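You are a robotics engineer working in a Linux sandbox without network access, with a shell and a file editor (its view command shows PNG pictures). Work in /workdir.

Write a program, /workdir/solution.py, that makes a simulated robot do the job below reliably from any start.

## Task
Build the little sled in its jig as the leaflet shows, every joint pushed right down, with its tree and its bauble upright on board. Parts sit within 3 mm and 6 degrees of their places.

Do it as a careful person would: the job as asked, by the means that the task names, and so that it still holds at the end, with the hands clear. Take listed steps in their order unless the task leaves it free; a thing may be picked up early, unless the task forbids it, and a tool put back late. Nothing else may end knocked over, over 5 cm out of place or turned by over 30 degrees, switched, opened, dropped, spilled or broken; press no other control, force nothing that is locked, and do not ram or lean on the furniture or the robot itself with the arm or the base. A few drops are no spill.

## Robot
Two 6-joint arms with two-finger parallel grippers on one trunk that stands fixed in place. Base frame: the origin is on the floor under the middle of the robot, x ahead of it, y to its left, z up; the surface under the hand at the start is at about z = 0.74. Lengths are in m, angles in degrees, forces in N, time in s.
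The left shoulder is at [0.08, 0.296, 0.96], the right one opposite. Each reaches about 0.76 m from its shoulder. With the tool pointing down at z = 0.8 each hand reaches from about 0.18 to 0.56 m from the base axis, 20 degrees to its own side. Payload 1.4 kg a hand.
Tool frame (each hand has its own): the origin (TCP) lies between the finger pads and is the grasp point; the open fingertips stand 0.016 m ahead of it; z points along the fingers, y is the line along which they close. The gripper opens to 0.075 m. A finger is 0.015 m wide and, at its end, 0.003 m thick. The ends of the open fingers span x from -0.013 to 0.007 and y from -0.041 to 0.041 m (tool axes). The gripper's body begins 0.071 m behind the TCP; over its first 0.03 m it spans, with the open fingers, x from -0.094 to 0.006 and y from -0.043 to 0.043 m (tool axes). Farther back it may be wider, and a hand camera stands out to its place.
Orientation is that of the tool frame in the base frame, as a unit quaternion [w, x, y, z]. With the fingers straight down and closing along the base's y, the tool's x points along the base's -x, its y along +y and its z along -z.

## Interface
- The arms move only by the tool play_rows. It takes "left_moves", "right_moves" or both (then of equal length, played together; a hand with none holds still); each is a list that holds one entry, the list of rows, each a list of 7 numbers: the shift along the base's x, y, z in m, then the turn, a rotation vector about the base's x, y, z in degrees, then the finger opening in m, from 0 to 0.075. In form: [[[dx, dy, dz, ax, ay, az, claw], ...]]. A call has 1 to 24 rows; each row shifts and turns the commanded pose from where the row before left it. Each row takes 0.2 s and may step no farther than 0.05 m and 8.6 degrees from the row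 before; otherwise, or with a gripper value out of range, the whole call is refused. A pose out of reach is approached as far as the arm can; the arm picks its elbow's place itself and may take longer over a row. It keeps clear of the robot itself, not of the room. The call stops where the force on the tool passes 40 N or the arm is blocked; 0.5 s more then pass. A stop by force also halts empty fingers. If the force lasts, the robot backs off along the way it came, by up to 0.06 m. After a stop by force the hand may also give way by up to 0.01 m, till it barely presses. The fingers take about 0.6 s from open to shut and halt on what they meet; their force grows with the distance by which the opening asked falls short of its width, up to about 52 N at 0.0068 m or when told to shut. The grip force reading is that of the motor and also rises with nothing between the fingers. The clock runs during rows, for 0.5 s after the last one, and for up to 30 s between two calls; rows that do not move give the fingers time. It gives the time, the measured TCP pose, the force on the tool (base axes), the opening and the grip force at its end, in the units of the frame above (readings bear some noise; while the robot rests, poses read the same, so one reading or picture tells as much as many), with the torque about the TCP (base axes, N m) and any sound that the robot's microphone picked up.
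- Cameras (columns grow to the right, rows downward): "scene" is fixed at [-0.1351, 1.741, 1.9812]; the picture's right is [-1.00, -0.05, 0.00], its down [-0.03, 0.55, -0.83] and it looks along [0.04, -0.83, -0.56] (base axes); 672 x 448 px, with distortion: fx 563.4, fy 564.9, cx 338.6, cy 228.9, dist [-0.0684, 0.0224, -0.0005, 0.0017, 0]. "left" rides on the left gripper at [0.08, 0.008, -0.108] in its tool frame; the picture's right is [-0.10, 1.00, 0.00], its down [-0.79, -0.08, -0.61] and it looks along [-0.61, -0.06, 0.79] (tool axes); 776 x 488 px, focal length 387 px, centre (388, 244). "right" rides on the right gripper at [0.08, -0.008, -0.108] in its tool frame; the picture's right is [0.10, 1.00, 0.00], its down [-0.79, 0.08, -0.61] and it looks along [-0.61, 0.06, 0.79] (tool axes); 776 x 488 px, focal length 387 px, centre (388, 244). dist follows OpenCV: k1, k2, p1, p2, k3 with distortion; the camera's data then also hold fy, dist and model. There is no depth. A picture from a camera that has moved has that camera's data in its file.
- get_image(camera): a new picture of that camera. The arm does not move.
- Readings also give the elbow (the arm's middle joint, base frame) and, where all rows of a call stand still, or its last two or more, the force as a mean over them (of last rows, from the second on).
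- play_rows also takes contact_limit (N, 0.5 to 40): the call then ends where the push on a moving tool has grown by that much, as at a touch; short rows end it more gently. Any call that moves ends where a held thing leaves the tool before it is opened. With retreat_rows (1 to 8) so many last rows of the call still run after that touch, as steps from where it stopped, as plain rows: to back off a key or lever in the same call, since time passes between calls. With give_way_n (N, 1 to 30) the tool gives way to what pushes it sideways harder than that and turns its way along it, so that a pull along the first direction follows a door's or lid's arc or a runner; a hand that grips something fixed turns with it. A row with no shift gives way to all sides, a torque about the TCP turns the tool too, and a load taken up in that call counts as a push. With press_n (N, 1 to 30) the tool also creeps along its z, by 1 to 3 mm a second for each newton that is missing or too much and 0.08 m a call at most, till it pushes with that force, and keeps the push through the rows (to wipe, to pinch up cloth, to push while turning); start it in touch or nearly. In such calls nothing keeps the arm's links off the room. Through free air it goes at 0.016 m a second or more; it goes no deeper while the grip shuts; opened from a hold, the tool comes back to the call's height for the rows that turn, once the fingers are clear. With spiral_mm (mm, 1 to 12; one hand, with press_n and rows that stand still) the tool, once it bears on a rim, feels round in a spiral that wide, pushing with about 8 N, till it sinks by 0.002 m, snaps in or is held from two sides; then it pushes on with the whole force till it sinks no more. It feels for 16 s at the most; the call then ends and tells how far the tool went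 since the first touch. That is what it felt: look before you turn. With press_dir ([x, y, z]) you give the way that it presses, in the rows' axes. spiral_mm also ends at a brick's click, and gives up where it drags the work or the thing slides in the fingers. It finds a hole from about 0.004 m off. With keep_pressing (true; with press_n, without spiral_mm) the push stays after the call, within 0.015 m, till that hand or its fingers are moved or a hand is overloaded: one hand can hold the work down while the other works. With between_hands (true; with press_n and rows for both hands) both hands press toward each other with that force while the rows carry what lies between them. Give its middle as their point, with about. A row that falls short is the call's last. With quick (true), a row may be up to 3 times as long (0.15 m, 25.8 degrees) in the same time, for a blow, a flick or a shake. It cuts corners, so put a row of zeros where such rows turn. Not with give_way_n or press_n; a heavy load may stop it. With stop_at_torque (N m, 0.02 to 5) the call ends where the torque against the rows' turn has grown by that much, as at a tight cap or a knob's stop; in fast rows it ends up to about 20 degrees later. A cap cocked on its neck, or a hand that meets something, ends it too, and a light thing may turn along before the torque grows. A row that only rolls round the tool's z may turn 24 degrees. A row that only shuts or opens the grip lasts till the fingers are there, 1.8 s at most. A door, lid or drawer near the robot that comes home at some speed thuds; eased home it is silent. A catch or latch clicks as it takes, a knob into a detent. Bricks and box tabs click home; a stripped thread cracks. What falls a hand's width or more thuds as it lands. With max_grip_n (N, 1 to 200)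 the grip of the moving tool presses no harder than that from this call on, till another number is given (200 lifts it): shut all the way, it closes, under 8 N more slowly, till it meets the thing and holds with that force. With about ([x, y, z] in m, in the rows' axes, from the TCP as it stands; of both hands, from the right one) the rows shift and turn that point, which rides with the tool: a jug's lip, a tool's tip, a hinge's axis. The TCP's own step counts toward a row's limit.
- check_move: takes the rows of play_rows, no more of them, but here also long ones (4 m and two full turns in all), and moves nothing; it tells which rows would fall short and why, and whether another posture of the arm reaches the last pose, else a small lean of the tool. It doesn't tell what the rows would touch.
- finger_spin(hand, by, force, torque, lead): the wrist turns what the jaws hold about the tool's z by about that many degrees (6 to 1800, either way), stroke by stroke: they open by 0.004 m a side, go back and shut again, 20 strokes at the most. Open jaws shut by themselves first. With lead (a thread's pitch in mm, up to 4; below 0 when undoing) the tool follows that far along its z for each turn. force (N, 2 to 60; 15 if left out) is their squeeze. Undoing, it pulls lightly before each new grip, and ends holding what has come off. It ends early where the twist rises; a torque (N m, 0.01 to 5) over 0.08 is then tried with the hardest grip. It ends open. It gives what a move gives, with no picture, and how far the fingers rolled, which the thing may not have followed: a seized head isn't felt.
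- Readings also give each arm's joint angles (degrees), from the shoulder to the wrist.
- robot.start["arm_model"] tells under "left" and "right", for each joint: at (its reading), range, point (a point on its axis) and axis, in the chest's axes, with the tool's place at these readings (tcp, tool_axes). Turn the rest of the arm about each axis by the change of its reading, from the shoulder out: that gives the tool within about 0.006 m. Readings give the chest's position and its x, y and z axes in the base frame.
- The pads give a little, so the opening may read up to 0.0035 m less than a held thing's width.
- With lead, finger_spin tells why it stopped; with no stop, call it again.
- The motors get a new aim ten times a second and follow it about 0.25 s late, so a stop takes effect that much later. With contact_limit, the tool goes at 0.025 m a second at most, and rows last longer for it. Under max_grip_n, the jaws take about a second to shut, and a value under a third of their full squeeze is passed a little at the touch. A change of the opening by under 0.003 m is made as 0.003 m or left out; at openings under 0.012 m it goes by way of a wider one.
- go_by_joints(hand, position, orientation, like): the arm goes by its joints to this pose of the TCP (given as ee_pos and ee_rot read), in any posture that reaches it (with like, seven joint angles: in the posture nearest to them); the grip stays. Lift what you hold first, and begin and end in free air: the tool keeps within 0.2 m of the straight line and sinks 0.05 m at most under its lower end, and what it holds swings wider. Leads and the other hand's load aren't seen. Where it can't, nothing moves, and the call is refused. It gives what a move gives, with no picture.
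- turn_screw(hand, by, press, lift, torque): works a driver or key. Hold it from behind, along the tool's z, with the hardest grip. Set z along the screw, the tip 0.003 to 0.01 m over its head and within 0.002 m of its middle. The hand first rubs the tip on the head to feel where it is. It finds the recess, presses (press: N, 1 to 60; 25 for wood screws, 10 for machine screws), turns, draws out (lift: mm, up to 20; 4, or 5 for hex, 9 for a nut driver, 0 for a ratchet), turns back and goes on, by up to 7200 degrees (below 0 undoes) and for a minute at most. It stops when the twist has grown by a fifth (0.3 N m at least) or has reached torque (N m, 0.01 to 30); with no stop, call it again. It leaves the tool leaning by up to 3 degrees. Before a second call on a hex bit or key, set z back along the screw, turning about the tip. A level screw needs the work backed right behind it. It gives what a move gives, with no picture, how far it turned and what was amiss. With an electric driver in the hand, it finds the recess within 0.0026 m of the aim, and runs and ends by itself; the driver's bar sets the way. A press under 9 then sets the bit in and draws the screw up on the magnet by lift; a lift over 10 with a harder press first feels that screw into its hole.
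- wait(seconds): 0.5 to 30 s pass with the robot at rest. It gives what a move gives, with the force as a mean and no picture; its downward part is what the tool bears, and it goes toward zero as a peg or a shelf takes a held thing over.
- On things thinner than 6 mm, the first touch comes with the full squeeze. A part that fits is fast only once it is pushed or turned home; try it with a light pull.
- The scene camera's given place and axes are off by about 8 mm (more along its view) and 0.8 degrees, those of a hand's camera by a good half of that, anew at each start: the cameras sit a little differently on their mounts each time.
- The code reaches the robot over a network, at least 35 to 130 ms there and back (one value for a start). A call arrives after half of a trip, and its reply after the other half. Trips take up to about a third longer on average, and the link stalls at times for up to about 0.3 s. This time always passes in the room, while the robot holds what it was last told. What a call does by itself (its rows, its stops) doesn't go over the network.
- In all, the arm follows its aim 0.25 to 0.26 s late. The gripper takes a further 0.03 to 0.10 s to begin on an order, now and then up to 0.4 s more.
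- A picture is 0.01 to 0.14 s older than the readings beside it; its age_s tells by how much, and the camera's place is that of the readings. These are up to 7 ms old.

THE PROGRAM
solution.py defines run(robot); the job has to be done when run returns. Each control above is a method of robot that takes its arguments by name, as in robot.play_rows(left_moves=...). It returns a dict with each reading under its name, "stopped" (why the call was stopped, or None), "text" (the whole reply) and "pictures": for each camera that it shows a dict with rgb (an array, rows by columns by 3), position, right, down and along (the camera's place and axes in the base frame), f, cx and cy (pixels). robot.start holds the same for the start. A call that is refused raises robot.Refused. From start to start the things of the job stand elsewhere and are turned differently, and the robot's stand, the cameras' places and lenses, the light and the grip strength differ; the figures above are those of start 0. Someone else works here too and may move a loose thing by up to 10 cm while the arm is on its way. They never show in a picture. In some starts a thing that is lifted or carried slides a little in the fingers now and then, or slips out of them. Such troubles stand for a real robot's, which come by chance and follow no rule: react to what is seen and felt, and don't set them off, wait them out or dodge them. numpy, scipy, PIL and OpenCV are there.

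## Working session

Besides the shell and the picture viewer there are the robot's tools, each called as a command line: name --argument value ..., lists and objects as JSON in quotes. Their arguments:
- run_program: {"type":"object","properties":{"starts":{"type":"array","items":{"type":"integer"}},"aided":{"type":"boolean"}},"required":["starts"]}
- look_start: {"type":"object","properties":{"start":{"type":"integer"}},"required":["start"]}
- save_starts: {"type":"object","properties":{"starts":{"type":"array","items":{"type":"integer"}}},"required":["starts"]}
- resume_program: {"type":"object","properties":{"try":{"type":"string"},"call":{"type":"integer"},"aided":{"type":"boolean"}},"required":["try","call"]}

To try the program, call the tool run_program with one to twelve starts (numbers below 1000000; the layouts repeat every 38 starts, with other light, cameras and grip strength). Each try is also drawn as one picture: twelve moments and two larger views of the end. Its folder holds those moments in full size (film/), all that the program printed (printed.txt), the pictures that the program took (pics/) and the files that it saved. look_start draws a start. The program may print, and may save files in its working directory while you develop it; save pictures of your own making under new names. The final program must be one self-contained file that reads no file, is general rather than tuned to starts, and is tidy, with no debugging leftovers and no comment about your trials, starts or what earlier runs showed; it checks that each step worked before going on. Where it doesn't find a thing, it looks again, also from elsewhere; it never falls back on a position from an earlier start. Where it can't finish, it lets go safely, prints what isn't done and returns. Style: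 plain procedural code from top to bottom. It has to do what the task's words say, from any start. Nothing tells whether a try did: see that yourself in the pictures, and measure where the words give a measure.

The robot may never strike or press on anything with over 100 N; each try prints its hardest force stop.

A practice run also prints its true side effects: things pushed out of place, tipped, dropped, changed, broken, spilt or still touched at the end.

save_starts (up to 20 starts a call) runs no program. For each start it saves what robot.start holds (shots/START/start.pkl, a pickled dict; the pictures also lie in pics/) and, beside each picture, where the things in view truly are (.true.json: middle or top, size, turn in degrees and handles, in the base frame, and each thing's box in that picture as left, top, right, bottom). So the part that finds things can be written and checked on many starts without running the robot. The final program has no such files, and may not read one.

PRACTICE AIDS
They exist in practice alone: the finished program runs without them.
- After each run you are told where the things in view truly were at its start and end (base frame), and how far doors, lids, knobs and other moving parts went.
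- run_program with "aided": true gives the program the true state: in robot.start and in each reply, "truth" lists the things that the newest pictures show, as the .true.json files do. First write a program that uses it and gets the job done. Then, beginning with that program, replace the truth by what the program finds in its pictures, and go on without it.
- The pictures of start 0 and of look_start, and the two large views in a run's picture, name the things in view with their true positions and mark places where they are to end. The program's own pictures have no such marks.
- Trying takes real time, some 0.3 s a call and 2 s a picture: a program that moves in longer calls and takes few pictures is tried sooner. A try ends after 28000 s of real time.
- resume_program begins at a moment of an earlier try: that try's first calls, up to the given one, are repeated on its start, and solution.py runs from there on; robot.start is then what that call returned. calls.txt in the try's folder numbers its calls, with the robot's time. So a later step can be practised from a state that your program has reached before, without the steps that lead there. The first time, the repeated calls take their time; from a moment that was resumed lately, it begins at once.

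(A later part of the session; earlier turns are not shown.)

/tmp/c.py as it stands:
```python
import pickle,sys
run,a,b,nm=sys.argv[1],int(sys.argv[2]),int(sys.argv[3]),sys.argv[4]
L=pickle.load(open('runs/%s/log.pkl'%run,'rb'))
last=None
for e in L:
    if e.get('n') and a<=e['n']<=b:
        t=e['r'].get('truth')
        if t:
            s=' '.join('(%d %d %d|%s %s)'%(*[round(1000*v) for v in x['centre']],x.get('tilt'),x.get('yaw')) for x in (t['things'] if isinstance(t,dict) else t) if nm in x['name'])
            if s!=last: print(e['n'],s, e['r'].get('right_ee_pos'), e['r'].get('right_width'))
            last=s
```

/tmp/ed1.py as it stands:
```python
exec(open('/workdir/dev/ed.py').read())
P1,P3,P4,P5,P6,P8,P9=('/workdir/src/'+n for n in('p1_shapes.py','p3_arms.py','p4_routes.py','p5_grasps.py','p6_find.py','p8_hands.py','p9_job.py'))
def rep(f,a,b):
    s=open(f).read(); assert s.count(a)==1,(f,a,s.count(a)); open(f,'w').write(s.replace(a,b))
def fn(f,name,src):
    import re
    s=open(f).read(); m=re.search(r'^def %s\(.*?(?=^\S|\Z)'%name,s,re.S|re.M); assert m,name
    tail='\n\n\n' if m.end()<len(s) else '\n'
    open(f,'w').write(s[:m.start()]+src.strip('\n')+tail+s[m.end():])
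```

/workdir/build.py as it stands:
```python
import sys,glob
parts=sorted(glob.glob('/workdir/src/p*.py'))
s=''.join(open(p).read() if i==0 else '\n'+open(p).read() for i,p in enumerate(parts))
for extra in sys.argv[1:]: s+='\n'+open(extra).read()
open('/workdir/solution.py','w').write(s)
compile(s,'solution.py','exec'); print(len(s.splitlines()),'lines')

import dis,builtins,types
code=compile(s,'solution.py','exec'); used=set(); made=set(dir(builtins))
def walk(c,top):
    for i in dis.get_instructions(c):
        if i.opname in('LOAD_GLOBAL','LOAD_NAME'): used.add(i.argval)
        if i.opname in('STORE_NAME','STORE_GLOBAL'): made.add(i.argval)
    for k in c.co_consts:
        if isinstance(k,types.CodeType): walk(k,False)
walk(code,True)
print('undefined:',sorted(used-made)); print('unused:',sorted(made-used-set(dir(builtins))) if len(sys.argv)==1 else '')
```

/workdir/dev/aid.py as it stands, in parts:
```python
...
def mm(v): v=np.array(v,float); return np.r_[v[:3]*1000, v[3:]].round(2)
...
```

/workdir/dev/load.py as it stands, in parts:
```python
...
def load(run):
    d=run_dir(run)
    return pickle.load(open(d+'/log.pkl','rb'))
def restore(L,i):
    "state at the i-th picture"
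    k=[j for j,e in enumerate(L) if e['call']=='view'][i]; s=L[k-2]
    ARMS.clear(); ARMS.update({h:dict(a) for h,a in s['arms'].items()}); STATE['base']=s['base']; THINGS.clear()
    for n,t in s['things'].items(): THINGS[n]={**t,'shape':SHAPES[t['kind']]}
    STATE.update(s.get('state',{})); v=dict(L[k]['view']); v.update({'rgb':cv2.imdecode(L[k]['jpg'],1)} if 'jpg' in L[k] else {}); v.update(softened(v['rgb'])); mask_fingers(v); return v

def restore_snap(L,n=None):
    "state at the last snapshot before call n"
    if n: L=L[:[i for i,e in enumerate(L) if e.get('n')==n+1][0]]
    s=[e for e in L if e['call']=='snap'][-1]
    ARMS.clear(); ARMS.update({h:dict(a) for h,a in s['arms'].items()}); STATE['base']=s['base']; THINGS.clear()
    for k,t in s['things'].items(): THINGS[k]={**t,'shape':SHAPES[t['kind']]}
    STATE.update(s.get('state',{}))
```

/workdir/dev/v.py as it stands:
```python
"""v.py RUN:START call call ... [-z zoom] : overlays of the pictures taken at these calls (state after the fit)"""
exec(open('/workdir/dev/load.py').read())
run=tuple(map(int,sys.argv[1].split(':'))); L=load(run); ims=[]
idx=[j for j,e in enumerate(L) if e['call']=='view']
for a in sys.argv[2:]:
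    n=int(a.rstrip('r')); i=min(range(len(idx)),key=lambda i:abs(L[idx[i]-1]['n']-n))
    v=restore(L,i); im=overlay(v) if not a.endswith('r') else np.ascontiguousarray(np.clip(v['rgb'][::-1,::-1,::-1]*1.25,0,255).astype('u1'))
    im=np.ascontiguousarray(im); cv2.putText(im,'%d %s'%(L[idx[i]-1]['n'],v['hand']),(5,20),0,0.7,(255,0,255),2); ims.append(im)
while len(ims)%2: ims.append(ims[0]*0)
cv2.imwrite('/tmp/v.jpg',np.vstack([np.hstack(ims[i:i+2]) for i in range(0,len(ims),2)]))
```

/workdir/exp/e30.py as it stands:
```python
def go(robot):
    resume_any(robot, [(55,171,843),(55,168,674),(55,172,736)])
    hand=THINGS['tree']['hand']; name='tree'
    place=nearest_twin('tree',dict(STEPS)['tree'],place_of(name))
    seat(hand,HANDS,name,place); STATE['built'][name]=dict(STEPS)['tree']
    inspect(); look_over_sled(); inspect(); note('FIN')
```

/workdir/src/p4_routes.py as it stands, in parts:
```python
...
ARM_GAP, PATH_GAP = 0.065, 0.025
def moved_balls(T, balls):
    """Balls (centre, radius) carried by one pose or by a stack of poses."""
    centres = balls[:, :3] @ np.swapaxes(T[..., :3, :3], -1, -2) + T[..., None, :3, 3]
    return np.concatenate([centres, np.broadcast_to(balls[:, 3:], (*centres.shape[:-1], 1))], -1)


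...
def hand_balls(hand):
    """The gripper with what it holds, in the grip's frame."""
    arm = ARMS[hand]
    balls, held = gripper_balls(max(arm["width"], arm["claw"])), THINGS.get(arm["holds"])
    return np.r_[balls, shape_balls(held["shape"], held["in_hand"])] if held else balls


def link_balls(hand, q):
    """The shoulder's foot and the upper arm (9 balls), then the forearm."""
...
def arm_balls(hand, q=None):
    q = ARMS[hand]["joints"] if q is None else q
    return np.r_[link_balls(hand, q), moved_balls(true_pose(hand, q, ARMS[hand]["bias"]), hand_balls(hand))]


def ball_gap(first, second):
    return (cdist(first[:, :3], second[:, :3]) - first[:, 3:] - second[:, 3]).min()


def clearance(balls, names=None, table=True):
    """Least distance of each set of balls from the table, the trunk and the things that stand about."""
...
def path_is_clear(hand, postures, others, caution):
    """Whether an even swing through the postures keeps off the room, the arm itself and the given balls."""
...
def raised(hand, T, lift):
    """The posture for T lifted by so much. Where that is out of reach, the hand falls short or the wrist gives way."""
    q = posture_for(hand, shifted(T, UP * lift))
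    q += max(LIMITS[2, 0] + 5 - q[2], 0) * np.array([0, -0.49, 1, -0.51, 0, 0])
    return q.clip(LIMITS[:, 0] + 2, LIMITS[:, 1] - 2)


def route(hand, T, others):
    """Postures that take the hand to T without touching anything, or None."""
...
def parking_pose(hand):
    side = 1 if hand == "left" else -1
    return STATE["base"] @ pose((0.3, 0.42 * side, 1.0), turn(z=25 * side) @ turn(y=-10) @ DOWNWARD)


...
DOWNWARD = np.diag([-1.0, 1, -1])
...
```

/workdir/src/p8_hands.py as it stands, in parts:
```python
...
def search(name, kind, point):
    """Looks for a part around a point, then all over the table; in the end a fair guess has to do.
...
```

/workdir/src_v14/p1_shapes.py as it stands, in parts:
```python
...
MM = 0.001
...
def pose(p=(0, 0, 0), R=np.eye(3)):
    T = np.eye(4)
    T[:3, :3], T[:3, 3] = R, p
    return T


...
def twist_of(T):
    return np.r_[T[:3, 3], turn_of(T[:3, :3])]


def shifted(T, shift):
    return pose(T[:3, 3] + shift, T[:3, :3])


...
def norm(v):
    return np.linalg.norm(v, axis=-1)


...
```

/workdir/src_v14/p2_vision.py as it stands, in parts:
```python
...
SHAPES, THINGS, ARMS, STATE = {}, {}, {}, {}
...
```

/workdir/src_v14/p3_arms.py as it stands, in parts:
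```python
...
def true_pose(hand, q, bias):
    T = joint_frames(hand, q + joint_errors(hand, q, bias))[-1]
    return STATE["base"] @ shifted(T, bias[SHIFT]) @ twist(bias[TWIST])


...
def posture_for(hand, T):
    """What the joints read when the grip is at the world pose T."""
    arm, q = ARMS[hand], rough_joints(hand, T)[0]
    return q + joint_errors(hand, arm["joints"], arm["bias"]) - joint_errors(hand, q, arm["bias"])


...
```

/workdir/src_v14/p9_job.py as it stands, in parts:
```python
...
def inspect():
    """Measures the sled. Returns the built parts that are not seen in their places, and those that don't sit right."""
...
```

```bash
cd /workdir; cut -c1-110 runs/056_start171/notes.txt; python3 /tmp/c.py 056_start171 840 990 tree | head -30; cat > /tmp/d.py <<'E'
exec(open('/workdir/dev/load.py').read())
new=path_is_clear
src=open('/workdir/src_v14/p4_routes.py').read(); import re
exec(re.search(r'^def path_is_clear.*?(?=^\S)',src,re.S|re.M)[0]); old=path_is_clear
L=load((55,171)); restore_snap(L,889); h='right'
for dz in (0,-2,-4,2,4):
  for dx in (0,2,-2):
    restore_snap(L,889); THINGS['tree']['T']=shifted(THINGS['tree']['T'],np.array([dx,0,dz])*MM)
    print(dz,dx,[f(h,[ARMS[h]['joints'],posture_for(h,parking_pose(h))],arm_balls('left'),1) for f in (old,new)],end='; ')
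E
python3 /tmp/d.py
```

```text
846    drive [0.0 0.0 0.0] 1 [-0.4 -0.6 7.9] [-0.8 0.4 0.8] [-0.1 -0.5 0.1] [0.3 -0.1 0.1] [-0.2 0.7 0.2] 0.76
849    drive [0.2 0.3 -2.0] 5 [-0.5 -0.5 7.8] [-0.7 0.5 0.6] [0.5 -0.9 -0.4] [0.2 -0.0 0.1] [0.1 0.5 0.2] 0.72
852    drive [0.3 0.3 -2.0] 5 [-0.4 0.2 7.9] [-0.6 0.7 0.6] [0.3 -0.6 -0.2] [0.2 0.1 0.1] [0.1 0.7 0.3] 0.62 
855    drive [0.2 -0.1 -2.0] 5 [-0.4 0.4 7.8] [-0.8 0.6 0.5] [0.1 -0.3 0.0] [0.3 0.1 -0.1] [0.1 0.8 0.3] 0.60 
858    drive [0.2 -0.2 -2.0] 5 [-0.3 0.2 7.7] [-0.8 0.6 0.7] [0.3 -0.3 0.0] [0.3 0.1 -0.1] [0.1 0.8 0.4] 0.61 
861    drive [0.1 -0.1 -2.0] 5 [-0.1 0.2 6.6] [-0.1 -0.4 0.4] [0.4 -0.6 -0.4] [0.3 0.0 0.2] [0.0 1.0 0.4] 0.53
864    drive [0.0 -0.1 -2.0] 5 [0.4 0.4 6.5] [-0.5 0.0 0.5] [-0.0 -0.1 0.5] [0.2 0.1 0.1] [0.3 1.1 0.2] 0.53 
867    drive [-0.2 -0.2 -2.0] 5 [0.0 -0.4 1.0] [-0.3 -0.3 0.9] [-0.0 -0.4 0.2] [-0.0 0.0 0.3] [0.0 1.1 0.4] 0.
870    drive [-0.0 0.2 -2.0] 5 [0.1 -0.2 0.0] [-0.2 -0.0 0.9] [-0.2 -0.3 0.2] [-0.2 0.1 0.2] [-0.0 1.1 0.4] 0.
873    drive [-0.1 0.1 -2.0] 5 [-0.3 -0.1 -3.1] [0.2 -0.8 1.0] [-0.3 -0.0 0.2] [-0.4 0.3 0.3] [0.3 0.2 -0.3] 0
881 sled r2(-0.0 0.0 -0.1 -0.5 -0.1 0.1|0.7) r1(0.1 0.1 -0.1 -0.1 -0.0 0.0|0.8) b1(-0.1 0.1 -0.1 -0.1 -0.1 0.1
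881 true rr(-0.1 -0.0 0.4|0) rr(-0.1 -0.0 0.4|1) br(-0.5 -0.0 0.0|1) br(-0.5 -0.0 0.0|0) bt(-0.5 -0.0 -0.0|0) 
888 sled r2(0.0 0.0 -0.0 -1.0 -0.1 0.0|0.8) r1(-0.1 0.1 -0.1 -0.2 -0.0 -0.0|0.8) b1(-0.2 0.4 -0.1 -0.1 -0.2 0.
888 true rr(-0.1 -0.0 0.4|0) rr(-0.1 -0.0 0.4|1) br(-0.5 -0.0 0.0|1) br(-0.5 -0.0 0.0|0) bt(-0.5 -0.0 -0.0|0) 
888 FIN
845 (392 180 841|2 -28.0) None None
847 (392 181 841|2 -28.0) [0.3693, 0.1922, 0.8631] 0.026
850 (393 182 841|3 -29.0) [0.3692, 0.1925, 0.8632] 0.026
853 (393 182 841|3 -28.0) [0.3687, 0.1926, 0.8633] 0.026
859 (393 181 840|2 -28.0) [0.3674, 0.1905, 0.8623] 0.026
862 (393 181 840|3 -28.0) [0.3681, 0.19, 0.8619] 0.026
865 (392 180 835|1 -28.0) [0.3672, 0.1889, 0.857] 0.026
868 (392 180 834|1 -28.0) [0.3679, 0.1883, 0.8558] 0.026
871 (391 179 834|1 -27.0) [0.3659, 0.189, 0.8523] 0.0259
874 (392 179 834|2 -27.0) [0.3669, 0.1885, 0.8535] 0.0259
875 (392 180 834|1 -27.0) [0.3667, 0.188, 0.8525] 0.0378
876 (392 180 834|0 -27.0) [0.3662, 0.1864, 0.8504] 0.0378
0 0 [False, False]; 0 2 [False, False]; 0 -2 [False, False]; -2 0 [False, False]; -2 2 [False, False]; -2 -2 [False, False]; -4 0 [False, False]; -4 2 [False, False]; -4 -2 [False, False]; 2 0 [False, False]; 2 2 [False, False]; 2 -2 [False, False]; 4 0 [False, False]; 4 2 [False, False]; 4 -2 [False, False]; 
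```

```bash
cd /workdir; cat > /tmp/d.py <<'E'
exec(open('/workdir/dev/load.py').read())
new=path_is_clear
src=open('/workdir/src_v14/p4_routes.py').read(); import re
exec(re.search(r'^def path_is_clear.*?(?=^\S)',src,re.S|re.M)[0]); old=path_is_clear
L=load((55,171)); h='right'
idx=[j for j,e in enumerate(L) if e['call']=='view']; ns=[L[j-1]['n'] for j in idx]
i=ns.index(888); v1=restore(L,i); v2=restore(L,i+1); vs={v['hand']:v for v in (v1,v2)}
for hh,v in vs.items(): v['joints']=ARMS[hh]['joints']
look=lambda h: vs[h]
print(inspect(), mm(twist_of(THINGS['tree']['T'])), mm(twist_of(ARMS[h]['T']@pose(R=DOWNWARD))), clearance(moved_balls(ARMS[h]['T'],hand_balls(h))))
for f in (old,new):
    path_is_clear=f
    w=route(h,parking_pose(h),arm_balls('left')); print(w and np.round(w,0))
    print([f(h,[ARMS[h]['joints'],posture_for(h,parking_pose(h))],arm_balls('left'),c) for c in (1,.7,.35)])
E
python3 /tmp/d.py
```

```text
([], ['tree']) [ -31.76    1.11   56.34   -0.94   -0.64 -139.99] [-34.68 -11.29 113.29  21.49 -65.05  36.89] 0.00031471767091422647
[[ 63.  30.  16. -28. -23.   7.]
 [-27.  -5.  13.  66.   0.  -2.]]
[False, False, False]
[[ 63.  30.  16. -28. -23.   7.]
 [-27.  -5.  13.  66.   0.  -2.]]
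[False, False, False]
```

```bash
cd /workdir; cat > /tmp/e.py <<'E'
exec(open('/tmp/ed1.py').read())
fn(P4,'path_is_clear','''
def path_is_clear(hand, postures, others, caution):
    """Whether an even swing through the postures keeps off the room, the arm itself and the given balls.
    Where it passes close to something, it is looked at in finer steps."""
    knots = np.r_[0, np.cumsum(abs(np.diff(postures, axis=0)).max(1) + 1e-6)]
    samples, carried, bias = np.r_[np.arange(0, knots[-1], 2.5), knots], hand_balls(hand), ARMS[hand]["bias"]
    for _ in range(2):
        samples = np.unique(samples)
        steps = np.array([np.interp(samples, knots, angles) for angles in np.transpose(postures)]).T
        links = np.array([link_balls(hand, q) for q in steps])
        hands = moved_balls(np.array([true_pose(hand, q, bias) for q in steps]), carried)
        room = clearance(np.concatenate([links[:, 9:], hands], 1))
        way = np.r_[0, np.cumsum(norm(np.diff(hands[:, 0, :3], axis=0)))]
        need = np.minimum(room[0] + 0.15 * way, room[-1] + 0.15 * (way[-1] - way)).clip(0, PATH_GAP) * caution - 2 * MM
        if (room < np.minimum(need, room[0] - 2 * MM + 0.05 * way)).any():
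            return False
        close = np.minimum(room[:-1], room[1:]) < 0.018
        samples = np.r_[samples, np.linspace(samples[:-1], samples[1:], 7)[1:-1, close].ravel()]
    for limit, gaps in ((0.005, [ball_gap(a[:9], b[::3]) for a, b in zip(links, hands)]),
                        (ARM_GAP, [ball_gap(np.r_[a, b[::3]], others) for a, b in zip(links, hands)])):
        if min(gaps) < min(limit, gaps[0] - MM, max(gaps[-1] - MM, limit - 0.01)):
            return False
    return True
''')
E
python3 /tmp/e.py; cat >> /tmp/d.py <<'E'
for dx in (-3,-2,-1,0,1,2,3):
    T0=THINGS['tree']['T']; THINGS['tree']['T']=shifted(T0,X*dx*MM)
    way=[ARMS[h]['joints'],raised(h,ARMS[h]['T'],0.12-ARMS[h]['T'][2,3]),posture_for(h,parking_pose(h))]
    print(dx,[f(h,way,arm_balls('left'),1) for f in (old,new)]); THINGS['tree']['T']=T0
E
python3 /tmp/d.py; python3 build.py dev/aid.py exp/e30.py
```

```text
([], ['tree']) [ -31.76    1.11   56.34   -0.94   -0.64 -139.99] [-34.68 -11.29 113.29  21.49 -65.05  36.89] 0.00031471767091422647
[[ 63.  30.  16. -28. -23.   7.]
 [-27.  -5.  13.  66.   0.  -2.]]
[False, False, False]
[[ 63.  30.  16. -28. -23.   7.]
 [-27.  -5.  13.  66.   0.  -2.]]
[False, False, False]
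-3 [True, False]
-2 [True, False]
-1 [False, False]
0 [False, False]
1 [False, False]
2 [False, False]
3 [False, False]
2463 lines
undefined: []
unused: 
```

resume_program --try "055_start172" --call 736 --aided true

```text
start 172: the program ran to its end; ended at 890 s after 62 calls; force stops 0; side effects: none; picture: runs/057_start172/film.png
truly, at the start (base frame, m): sled runner middle [0.417, 0.307, 0.778], turned -89.0 degrees; sled runner middle [0.418, 0.262, 0.778], turned -89.0 degrees; cross bearer middle [0.271, 0.25, 0.756], turned 82.0 degrees; cross bearer middle [0.613, 0.242, 0.756], turned -52.0 degrees; backrest middle [0.491, 0.39, 0.784], turned -89.0 degrees; narrow slat middle [0.359, -0.038, 0.756], turned -76.0 degrees; narrow slat middle [0.388, -0.155, 0.756], turned -76.0 degrees; wide slat middle [0.373, -0.096, 0.756], turned -76.0 degrees; tow bar middle [0.514, 0.037, 0.748], turned 9.0 degrees; small bauble middle [0.623, -0.037, 0.772], turned -145.0 degrees; mini yarn tree middle [0.647, -0.137, 0.777], turned 70.0 degrees; green mailer left front ear middle [0.305, -0.413, 0.741], turned to -0.0 degrees (shut 90.0, open 0.0); green mailer left outer wall middle [0.375, -0.395, 0.741], turned to -0.0 degrees (shut 90.0, open 0.0); green mailer left wall top middle [0.375, -0.36, 0.741], turned to -0.0 degrees (shut 90.0, open 0.0); green mailer left inner wall middle [0.375, -0.326, 0.741], turned to -0.0 degrees (shut 90.0, open 0.0); green mailer front wall middle [0.303, -0.53, 0.741], turned to -0.0 degrees (shut 90.0, open 0.0)
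truly, at the end (base frame, m): sled runner middle [0.457, 0.17, 0.782], turned -90.0 degrees; sled runner middle [0.457, 0.09, 0.782], turned -90.0 degrees; cross bearer middle [0.417, 0.13, 0.794], turned 90.0 degrees; cross bearer middle [0.522, 0.13, 0.794], turned -90.0 degrees; backrest middle [0.559, 0.13, 0.818], turned -90.0 degrees; narrow slat middle [0.47, 0.088, 0.804], turned -90.0 degrees; narrow slat middle [0.47, 0.172, 0.805], turned -90.0 degrees; wide slat middle [0.47, 0.13, 0.803], turned -90.0 degrees; tow bar middle [0.354, 0.131, 0.804], turned -90.0 degrees; small bauble middle [0.623, -0.037, 0.772], turned -145.0 degrees; mini yarn tree middle [0.44, 0.131, 0.834], turned 108.0 degrees; ornament rack middle [0.522, -0.07, 0.748], turned -90.0 degrees; slat rest middle [0.373, -0.096, 0.746], turned -76.0 degrees; slotted rack middle [0.427, 0.348, 0.745], turned -89.0 degrees; leaflet middle [0.769, 0.125, 0.873], turned -90.0 degrees; green mailer left inner wall middle [0.375, -0.326, 0.741], turned to -0.0 degrees (shut 90.0, open 0.0)
truly, parts that move: green mailer left front ear turns from 90 (shut) to 0 (open) degrees: -0 at the start, -0 to -0 on the way, -0 at the end; green mailer left outer wall turns from 90 (shut) to 0 (open) degrees: -0 at the start, -0 to -0 on the way, -0 at the end; green mailer left wall top turns from 90 (shut) to 0 (open) degrees: -0 at the start, -0 to -0 on the way, -0 at the end; green mailer left inner wall turns from 90 (shut) to 0 (open) degrees: -0 at the start, -0 to -0 on the way, -0 at the end; green mailer front wall turns from 90 (shut) to 0 (open) degrees: -0 at the start, -0 to -0 on the way, -0 at the end; green mailer left back ear turns from 90 (shut) to 0 (open) degrees: 0 at the start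, 0 to 0 on the way, 0 at the end; green mailer left lid wing turns from 90 (shut) to 0 (open) degrees: 0 at the start, 0 to 0 on the way, 0 at the end
resumed (55, 172) 736 miss 0.0002
```

```bash
cd /workdir; cut -c1-130 runs/057_start172/notes.txt; grep " true " runs/057_start172/notes.txt | tail -1; python3 /tmp/c.py 057_start172 730 990 tree | head -30; python3 /tmp/c.py 055_start172 690 740 slat | head -30; sed -n '/^[0-9]* tree plan/,/drive/p' runs/055_start172/notes.txt | cut -c1-150 | head -30
```

```text
739    drive [0.0 0.0 0.0] 1 [-0.3 -2.2 8.7] [0.2 0.0 0.4] [-0.3 -1.8 0.4] [0.0 -0.4 -0.1] [0.2 0.7 -0.4] 0.56 
742    drive [0.1 1.0 -2.0] 5 [-0.5 1.5 9.1] [0.3 0.2 0.0] [-0.1 -1.8 -0.1] [-0.9 0.2 0.1] [-0.0 1.7 0.1] 0.55 
745    drive [0.2 -0.7 -2.0] 5 [-0.4 -1.9 8.9] [-0.1 0.7 0.0] [-0.2 -2.0 0.1] [-0.3 -0.4 0.1] [-0.1 1.1 -0.1] 0.64 
748    drive [0.2 0.9 -2.0] 5 [-0.4 1.4 9.3] [0.1 0.1 0.0] [0.1 -1.8 -0.2] [-2.6 1.3 0.7] [0.0 1.6 0.1] 0.54 
751    drive [0.2 -0.7 -2.0] 5 [-0.5 -1.6 9.0] [-0.4 0.5 -0.0] [0.3 -2.4 -0.8] [-0.8 -0.5 0.2] [-0.2 0.7 -0.2] 0.64 
754    drive [0.2 0.8 -2.0] 5 [-0.9 1.2 9.0] [-0.7 0.6 0.1] [0.2 -1.9 -0.2] [-1.9 0.8 0.4] [-0.1 1.4 0.2] 0.52 
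757    drive [0.4 -0.6 -2.0] 5 [-0.8 -1.9 4.1] [-0.6 0.5 0.1] [-0.8 -2.1 0.2] [-0.6 -0.4 -0.1] [-0.3 0.4 -0.3] 0.81 
760    drive [0.4 0.9 -2.0] 5 [-1.0 1.8 4.1] [-0.6 0.1 0.2] [-0.6 -2.0 -0.3] [-1.5 0.6 0.4] [-0.3 1.4 0.3] 0.64 
763    drive [0.5 -0.9 -2.0] 5 [-0.7 -2.1 3.2] [-0.3 -0.3 0.2] [-0.7 -2.2 0.1] [-0.6 -0.5 0.1] [-0.3 0.4 -0.2] 0.75 
766    drive [0.3 1.0 -2.0] 5 [-1.3 1.3 2.7] [-0.0 0.0 0.2] [-0.4 -2.2 -0.3] [-2.1 1.1 0.7] [0.1 1.2 0.0] 0.43 
769    drive [0.7 -0.6 -2.0] 5 [-1.2 -1.2 2.1] [0.3 -0.2 0.1] [-0.8 -2.4 0.1] [-0.8 -0.4 0.1] [-0.2 0.3 -0.3] 0.51 
772    drive [0.6 0.6 -2.0] 5 [-2.3 1.7 2.1] [0.1 0.2 0.2] [-0.4 -2.1 -0.5] [-2.0 0.8 0.8] [-0.5 1.1 -0.1] 0.46 
775    drive [1.0 -0.8 -2.0] 5 [-1.5 -0.3 0.7] [-0.1 0.7 0.3] [0.3 -2.4 -1.4] [-1.7 -0.5 0.6] [-0.9 0.5 -0.1] 0.57 
778    drive [0.7 0.1 -2.0] 5 [-1.2 -0.1 0.5] [0.1 0.6 0.3] [-0.7 -1.8 -0.6] [-1.5 -0.5 0.4] [-0.7 0.4 -0.1] 0.60 
781    drive [0.6 0.1 -2.0] 5 [-1.0 -0.1 0.6] [-0.2 0.4 0.2] [-0.4 -1.7 -0.4] [-1.3 -0.5 0.4] [-0.5 0.3 -0.1] 0.60 
789 sled r2(-0.2 0.2 0.1 0.1 -0.1 -0.1|0.7) r1(0.0 0.0 0.0 0.6 0.0 0.0|0.8) b1(-0.1 -0.2 -0.2 -0.1 0.1 -0.2|0.8) b2(-0.1 0.1 -0.1 
789 true rr(-0.1 0.0 0.4|0) rr(-0.1 -0.0 0.4|0) br(-0.5 0.0 0.0|0) br(-0.5 0.0 0.0|0) bt(-0.5 0.0 -0.0|0) nt(-0.0 -0.0 1.0|1) nt(-
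789 FAULT [] ['narrow slat 2', 'narrow slat 1']
798 sled r2(0.0 0.2 -0.0 0.0 -0.0 0.0|0.9) r1(-0.1 0.1 -0.1 0.4 0.0 -0.0|0.8) b1(-0.2 0.0 -0.1 -0.1 0.1 0.2|0.8) b2(-0.1 0.1 -0.1 
798 true rr(-0.1 0.0 0.4|0) rr(-0.1 -0.0 0.4|0) br(-0.5 0.0 0.0|0) br(-0.5 0.0 0.0|0) bt(-0.5 0.0 -0.0|0) nt(-0.0 -0.0 1.0|1) nt(-
798 FAULT [] ['narrow slat 2', 'narrow slat 1']
798 FIN
798 true rr(-0.1 0.0 0.4|0) rr(-0.1 -0.0 0.4|0) br(-0.5 0.0 0.0|0) br(-0.5 0.0 0.0|0) bt(-0.5 0.0 -0.0|0) nt(-0.0 -0.0 1.0|1) nt(-0.0 -0.0 2.0|2) wt(-0.0 0.0 0.0|0) tr(-0.5 1.0 0.0|1) te(-2.0 1.0 0.5|3)
738 (442 128 842|1 107.0) None None
740 (442 128 842|1 106.0) [0.4375, 0.129, 0.8429] 0.0257
743 (442 128 842|0 106.0) [0.4397, 0.1267, 0.8426] 0.0257
747 (442 129 842|0 106.0) None None
749 (442 129 842|1 106.0) [0.4399, 0.1273, 0.8426] 0.0257
755 (442 128 837|0 106.0) [0.4391, 0.1274, 0.8378] 0.0257
758 (442 129 837|1 107.0) [0.4377, 0.1298, 0.838] 0.0257
761 (441 128 837|3 107.0) [0.4397, 0.1266, 0.8368] 0.0257
764 (439 129 836|5 107.0) [0.4373, 0.1292, 0.8362] 0.0257
767 (439 128 836|5 107.0) [0.4389, 0.1267, 0.8347] 0.0257
770 (438 130 835|5 107.0) [0.4371, 0.13, 0.8347] 0.0257
773 (440 130 834|3 108.0) [0.4395, 0.1283, 0.8335] 0.0257
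779 (440 131 834|3 108.0) [0.439, 0.1292, 0.8329] 0.0257
690 (470 86 805|2 -90.0) (469 170 808|2 -90.0) (470 127 812|5 -91.0) (373 -96 746|0 -76.0) [0.4396, 0.1254, 0.8491] 0.0257
691 (470 86 805|2 -90.0) (470 170 808|2 -90.0) (470 127 813|5 -91.0) (373 -96 746|0 -76.0) [0.4401, 0.1253, 0.8503] 0.0257
694 (470 86 805|2 -90.0) (470 169 809|2 -90.0) (470 127 812|5 -91.0) (373 -96 746|0 -76.0) [0.4403, 0.1245, 0.8497] 0.0257
697 (470 86 805|3 -90.0) (470 169 809|3 -90.0) (470 126 812|5 -91.0) (373 -96 746|0 -76.0) [0.4405, 0.1243, 0.8495] 0.0257
698 (470 86 804|3 -90.0) (470 169 808|3 -90.0) (470 126 811|5 -91.0) (373 -96 746|0 -76.0) [0.4409, 0.1242, 0.8483] 0.0257
699 (471 87 803|1 -90.0) (470 171 805|1 -90.0) (470 128 809|5 -91.0) (373 -96 746|0 -76.0) [0.4405, 0.125, 0.8463] 0.0257
700 (470 86 803|2 -90.0) (470 170 807|2 -90.0) (470 126 810|5 -92.0) (373 -96 746|0 -76.0) [0.4406, 0.1241, 0.8465] 0.0257
701 (471 86 803|2 -90.0) (470 170 806|2 -90.0) (470 126 810|5 -92.0) (373 -96 746|0 -76.0) [0.4407, 0.1241, 0.8466] 0.0257
704 (470 88 803|0 -90.0) (469 171 804|1 -90.0) (470 128 808|5 -92.0) (373 -96 746|0 -76.0) [0.4388, 0.1263, 0.8449] 0.0257
707 (470 87 803|0 -90.0) (469 171 804|1 -90.0) (470 128 808|5 -92.0) (373 -96 746|0 -76.0) [0.4391, 0.1256, 0.844] 0.0257
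710 (470 87 803|0 -90.0) (470 171 804|1 -90.0) (470 127 808|5 -92.0) (373 -96 746|0 -76.0) [0.439, 0.1252, 0.8432] 0.0257
716 (470 87 803|0 -90.0) (470 171 804|1 -90.0) (470 127 808|5 -93.0) (373 -96 746|0 -76.0) [0.4398, 0.1246, 0.8427] 0.0257
719 (470 87 803|0 -90.0) (470 171 804|1 -90.0) (470 126 808|5 -93.0) (373 -96 746|0 -76.0) [0.4401, 0.1246, 0.8429] 0.0257
725 (470 87 803|0 -90.0) (470 171 804|1 -90.0) (470 126 808|5 -94.0) (373 -96 746|0 -76.0) [0.4405, 0.124, 0.8419] 0.0257
728 (470 87 804|1 -90.0) (470 171 805|2 -90.0) (470 127 808|5 -92.0) (373 -96 746|0 -76.0) [0.4408, 0.1247, 0.842] 0.0257
654 tree plan ('right', True, '3.5', '28') [-30.2 -2.6 88.9 15.3 -32.7 48.4]
658 pick tree 0.60 [-2.1 -1.6 1.2 0.5 -0.5 -0.7] [7.5 3.3 56.9 0.1 -0.7 0.1]
660 pick tree 0.60 [-1.9 -1.4 1.1 0.3 -0.1 -0.5] [-0.6 0.8 21.8 0.3 -0.7 0.1]
665 pick tree 0.63 [-1.5 -0.8 1.2 0.3 0.0 -0.5] [-0.3 -0.7 0.3 0.1 -0.3 0.0]
666 width 0.0257 27.8 [0.0 -1.1 0.2 -0.1 -0.5 0.1]
674 held tree 0.73 [-0.7 0.2 1.1 0.6 -0.1 -0.6]
679 over tree 0.73 miss [-1.1 -1.8 -1.8 -2.2 1.6 0.1]
685 over tree 0.60 miss [-0.4 0.8 -2.3 -0.4 0.5 0.7]
689 over tree 0.59 miss [-1.5 1.7 0.2 -0.1 0.3 -0.1]
696 over tree 0.58 miss [-1.2 1.0 0.5 -0.3 0.4 -0.2]
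701 down [-0.7 1.2 12.3 0.4 -0.1 0.5] 5
703    feel [0.0 0.0 1.5] [-1.0 0.9 12.0] [-0.1 0.1 0.7] [0.2 -2.7 2.0] [-0.5 -1.3 0.7] [0.6 -1.6 0.4] 0.59 
706    feel [0.0 0.0 1.5] [-1.8 2.5 10.6] [0.1 0.1 0.5] [-0.4 -0.6 1.1] [-0.5 -0.4 -0.2] [-0.6 -0.3 -0.2] 0.56 
709    feel [0.3 -0.4 2.7] [-1.7 2.5 10.4] [0.2 0.1 0.4] [-0.5 -0.6 1.1] [-0.5 -0.4 -0.1] [-0.5 0.1 -0.4] 0.59 
712    feel [0.5 -0.8 3.9] [-1.8 2.1 10.1] [0.1 -0.0 0.6] [-0.4 -0.7 1.1] [-0.4 -0.4 -0.1] [-0.3 0.2 -0.4] 0.58 
715    feel [0.8 -1.1 4.0] [-1.4 2.4 9.9] [0.7 -0.5 0.5] [-0.3 -0.7 1.0] [-0.3 -0.4 -0.2] [-0.2 0.4 -0.5] 0.59 
718    feel [1.0 -1.6 4.0] [-1.2 2.2 9.7] [0.4 -0.2 0.6] [-0.2 -0.8 1.1] [-0.2 -0.5 -0.1] [-0.2 0.7 -0.2] 0.62 
721    feel [1.2 -1.9 4.0] [-0.9 2.1 9.6] [0.2 -0.2 0.4] [-0.1 -1.3 0.3] [-0.2 -0.5 -0.1] [-0.1 0.4 -0.5] 0.62 
724    feel [1.3 -2.0 4.0] [-0.8 2.0 9.4] [0.3 -0.0 0.6] [0.1 -0.8 1.2] [-0.1 -0.5 -0.1] [-0.1 0.6 -0.3] 0.63 
727    feel [1.4 -2.0 4.0] [-0.9 1.9 9.2] [0.5 -0.2 0.5] [0.1 -0.8 1.3] [-0.0 -0.5 -0.1] [-0.0 0.7 -0.3] 0.65 
730    feel [1.6 -2.0 4.0] [-0.9 2.5 9.1] [0.5 -0.1 0.4] [-0.2 -1.4 0.8] [0.1 -0.4 -0.1] [0.0 0.4 -0.3] 0.63 
733    feel [1.8 -2.0 4.0] [-0.8 2.6 8.8] [0.5 -0.1 0.3] [-0.2 -1.6 0.5] [0.1 -0.3 -0.2] [-0.0 0.7 -0.3] 0.56 
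736    feel [1.9 -2.0 4.0] [-0.7 2.8 8.8] [0.7 -0.4 0.7] [-0.3 -2.0 0.0] [0.0 -0.4 -0.1] [0.1 0.6 -0.3] 0.57 
738    drive [0.0 0.0 0.0] 1 [-0.1 -2.0 8.8] [0.6 -0.3 0.4] [-0.3 -2.1 -0.1] [-0.0 -0.4 -0.1] [0.2 0.3 -0.6] 0.60 
```

```bash
cd /workdir; python3 /tmp/c.py 055_start172 640 691 slat | cut -c1-200| head -30; python3 /tmp/c.py 055_start172 640 691 runner| cut -c1-200 | head; python3 /tmp/c.py 055_start172 666 691 tree| cut -c1-200 | head -20; sed -n 667,692p runs/055_start172/calls.txt | tr '\n' ';'; python3 dev/v.py 055:172 673 674 678 679 684 685
```

```text
640 (470 88 803|0 -90.0) (470 172 804|1 -90.0) (470 130 803|0 -90.0) (373 -96 746|0 -76.0) None None
647 (470 88 804|0 -90.0) (470 172 804|1 -90.0) (470 130 803|0 -90.0) (373 -96 746|0 -76.0) [0.2012, 0.0194, 0.9768] 0.0254
648 (470 88 803|0 -90.0) (470 172 804|1 -90.0) (470 130 803|0 -90.0) (373 -96 746|0 -76.0) [0.2012, 0.0194, 0.9768] 0.0254
681 (470 88 803|0 -90.0) (470 172 804|1 -90.0) (470 129 804|1 -90.0) (373 -96 746|0 -76.0) [0.4397, 0.128, 0.8435] 0.0257
682 (470 88 803|0 -90.0) (470 171 804|1 -90.0) (470 129 806|3 -90.0) (373 -96 746|0 -76.0) [0.4398, 0.1276, 0.8449] 0.0257
683 (470 87 804|1 -90.0) (470 171 805|1 -90.0) (470 129 809|4 -90.0) (373 -96 746|0 -76.0) [0.44, 0.1274, 0.8465] 0.0257
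684 (470 87 804|1 -90.0) (470 171 805|1 -90.0) (470 129 809|5 -90.0) (373 -96 746|0 -76.0) None None
686 (469 86 804|2 -90.0) (469 170 807|2 -90.0) (469 128 811|5 -91.0) (373 -96 746|0 -76.0) [0.4388, 0.1262, 0.8483] 0.0257
687 (470 86 805|2 -90.0) (469 170 808|2 -90.0) (470 127 812|5 -91.0) (373 -96 746|0 -76.0) [0.4395, 0.1256, 0.8494] 0.0257
691 (470 86 805|2 -90.0) (470 170 808|2 -90.0) (470 127 813|5 -91.0) (373 -96 746|0 -76.0) [0.4401, 0.1253, 0.8503] 0.0257
640 (457 170 782|1 -90.0) (457 90 782|0 -90.0) None None
644 (457 170 781|1 -90.0) (457 90 781|0 -90.0) [0.2012, 0.0194, 0.9768] 0.0254
647 (457 170 782|0 -90.0) (457 90 782|0 -90.0) [0.2012, 0.0194, 0.9768] 0.0254
648 (457 170 782|1 -90.0) (457 90 782|0 -90.0) [0.2012, 0.0194, 0.9768] 0.0254
683 (457 169 783|1 -90.0) (457 90 782|0 -90.0) [0.44, 0.1274, 0.8465] 0.0257
686 (456 169 785|2 -90.0) (456 89 782|2 -90.0) [0.4388, 0.1262, 0.8483] 0.0257
687 (456 169 785|2 -90.0) (456 89 783|2 -90.0) [0.4395, 0.1256, 0.8494] 0.0257
691 (456 169 786|3 -90.0) (457 89 783|2 -90.0) [0.4401, 0.1253, 0.8503] 0.0257
666 (647 -138 778|1 71.0) [0.6448, -0.1383, 0.7748] 0.0257
667 (646 -138 778|1 71.0) [0.6432, -0.1386, 0.7751] 0.0257
668 (645 -139 815|1 71.0) [0.6424, -0.138, 0.8132] 0.0257
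669 (646 -139 816|1 71.0) [0.6427, -0.1384, 0.8135] 0.0257
671 (444 131 869|2 106.0) [0.4415, 0.1298, 0.8698] 0.0257
672 (443 130 867|2 106.0) [0.4408, 0.129, 0.8678] 0.0257
675 (441 130 848|2 106.0) [0.4384, 0.1281, 0.8493] 0.0257
676 (442 130 844|2 107.0) [0.4401, 0.1291, 0.8452] 0.0257
677 (442 130 845|3 106.0) [0.44, 0.1281, 0.8462] 0.0257
680 (442 130 841|1 106.0) [0.4395, 0.129, 0.8429] 0.0257
681 (442 129 842|0 106.0) [0.4397, 0.128, 0.8435] 0.0257
682 (442 129 843|0 106.0) [0.4398, 0.1276, 0.8449] 0.0257
683 (442 129 845|0 106.0) [0.44, 0.1274, 0.8465] 0.0257
686 (441 128 847|0 106.0) [0.4388, 0.1262, 0.8483] 0.0257
687 (441 127 848|0 105.0) [0.4395, 0.1256, 0.8494] 0.0257
691 (442 127 849|0 106.0) [0.4401, 0.1253, 0.8503] 0.0257
667 726.8 s play_rows;668 728.2 s play_rows;669 733.6 s play_rows;670 735.2 s play_rows;671 740.7 s play_rows;672 743.4 s play_rows;673 743.5 s get_image;674 743.6 s get_image;675 745.5 s play_rows;676 746.5 s play_rows;677 747.5 s play_rows;678 747.6 s get_image;679 747.7 s get_image;680 749.1 s play_rows;681 750.1 s play_rows;682 751.2 s play_rows;683 752.3 s play_rows;684 752.4 s get_image;685 752.5 s get_image;686 753.9 s play_rows;687 754.9 s play_rows;688 755.0 s get_image;689 755.2 s get_image;690 756.6 s play_rows;691 757.6 s play_rows;692 758.6 s play_rows;
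```

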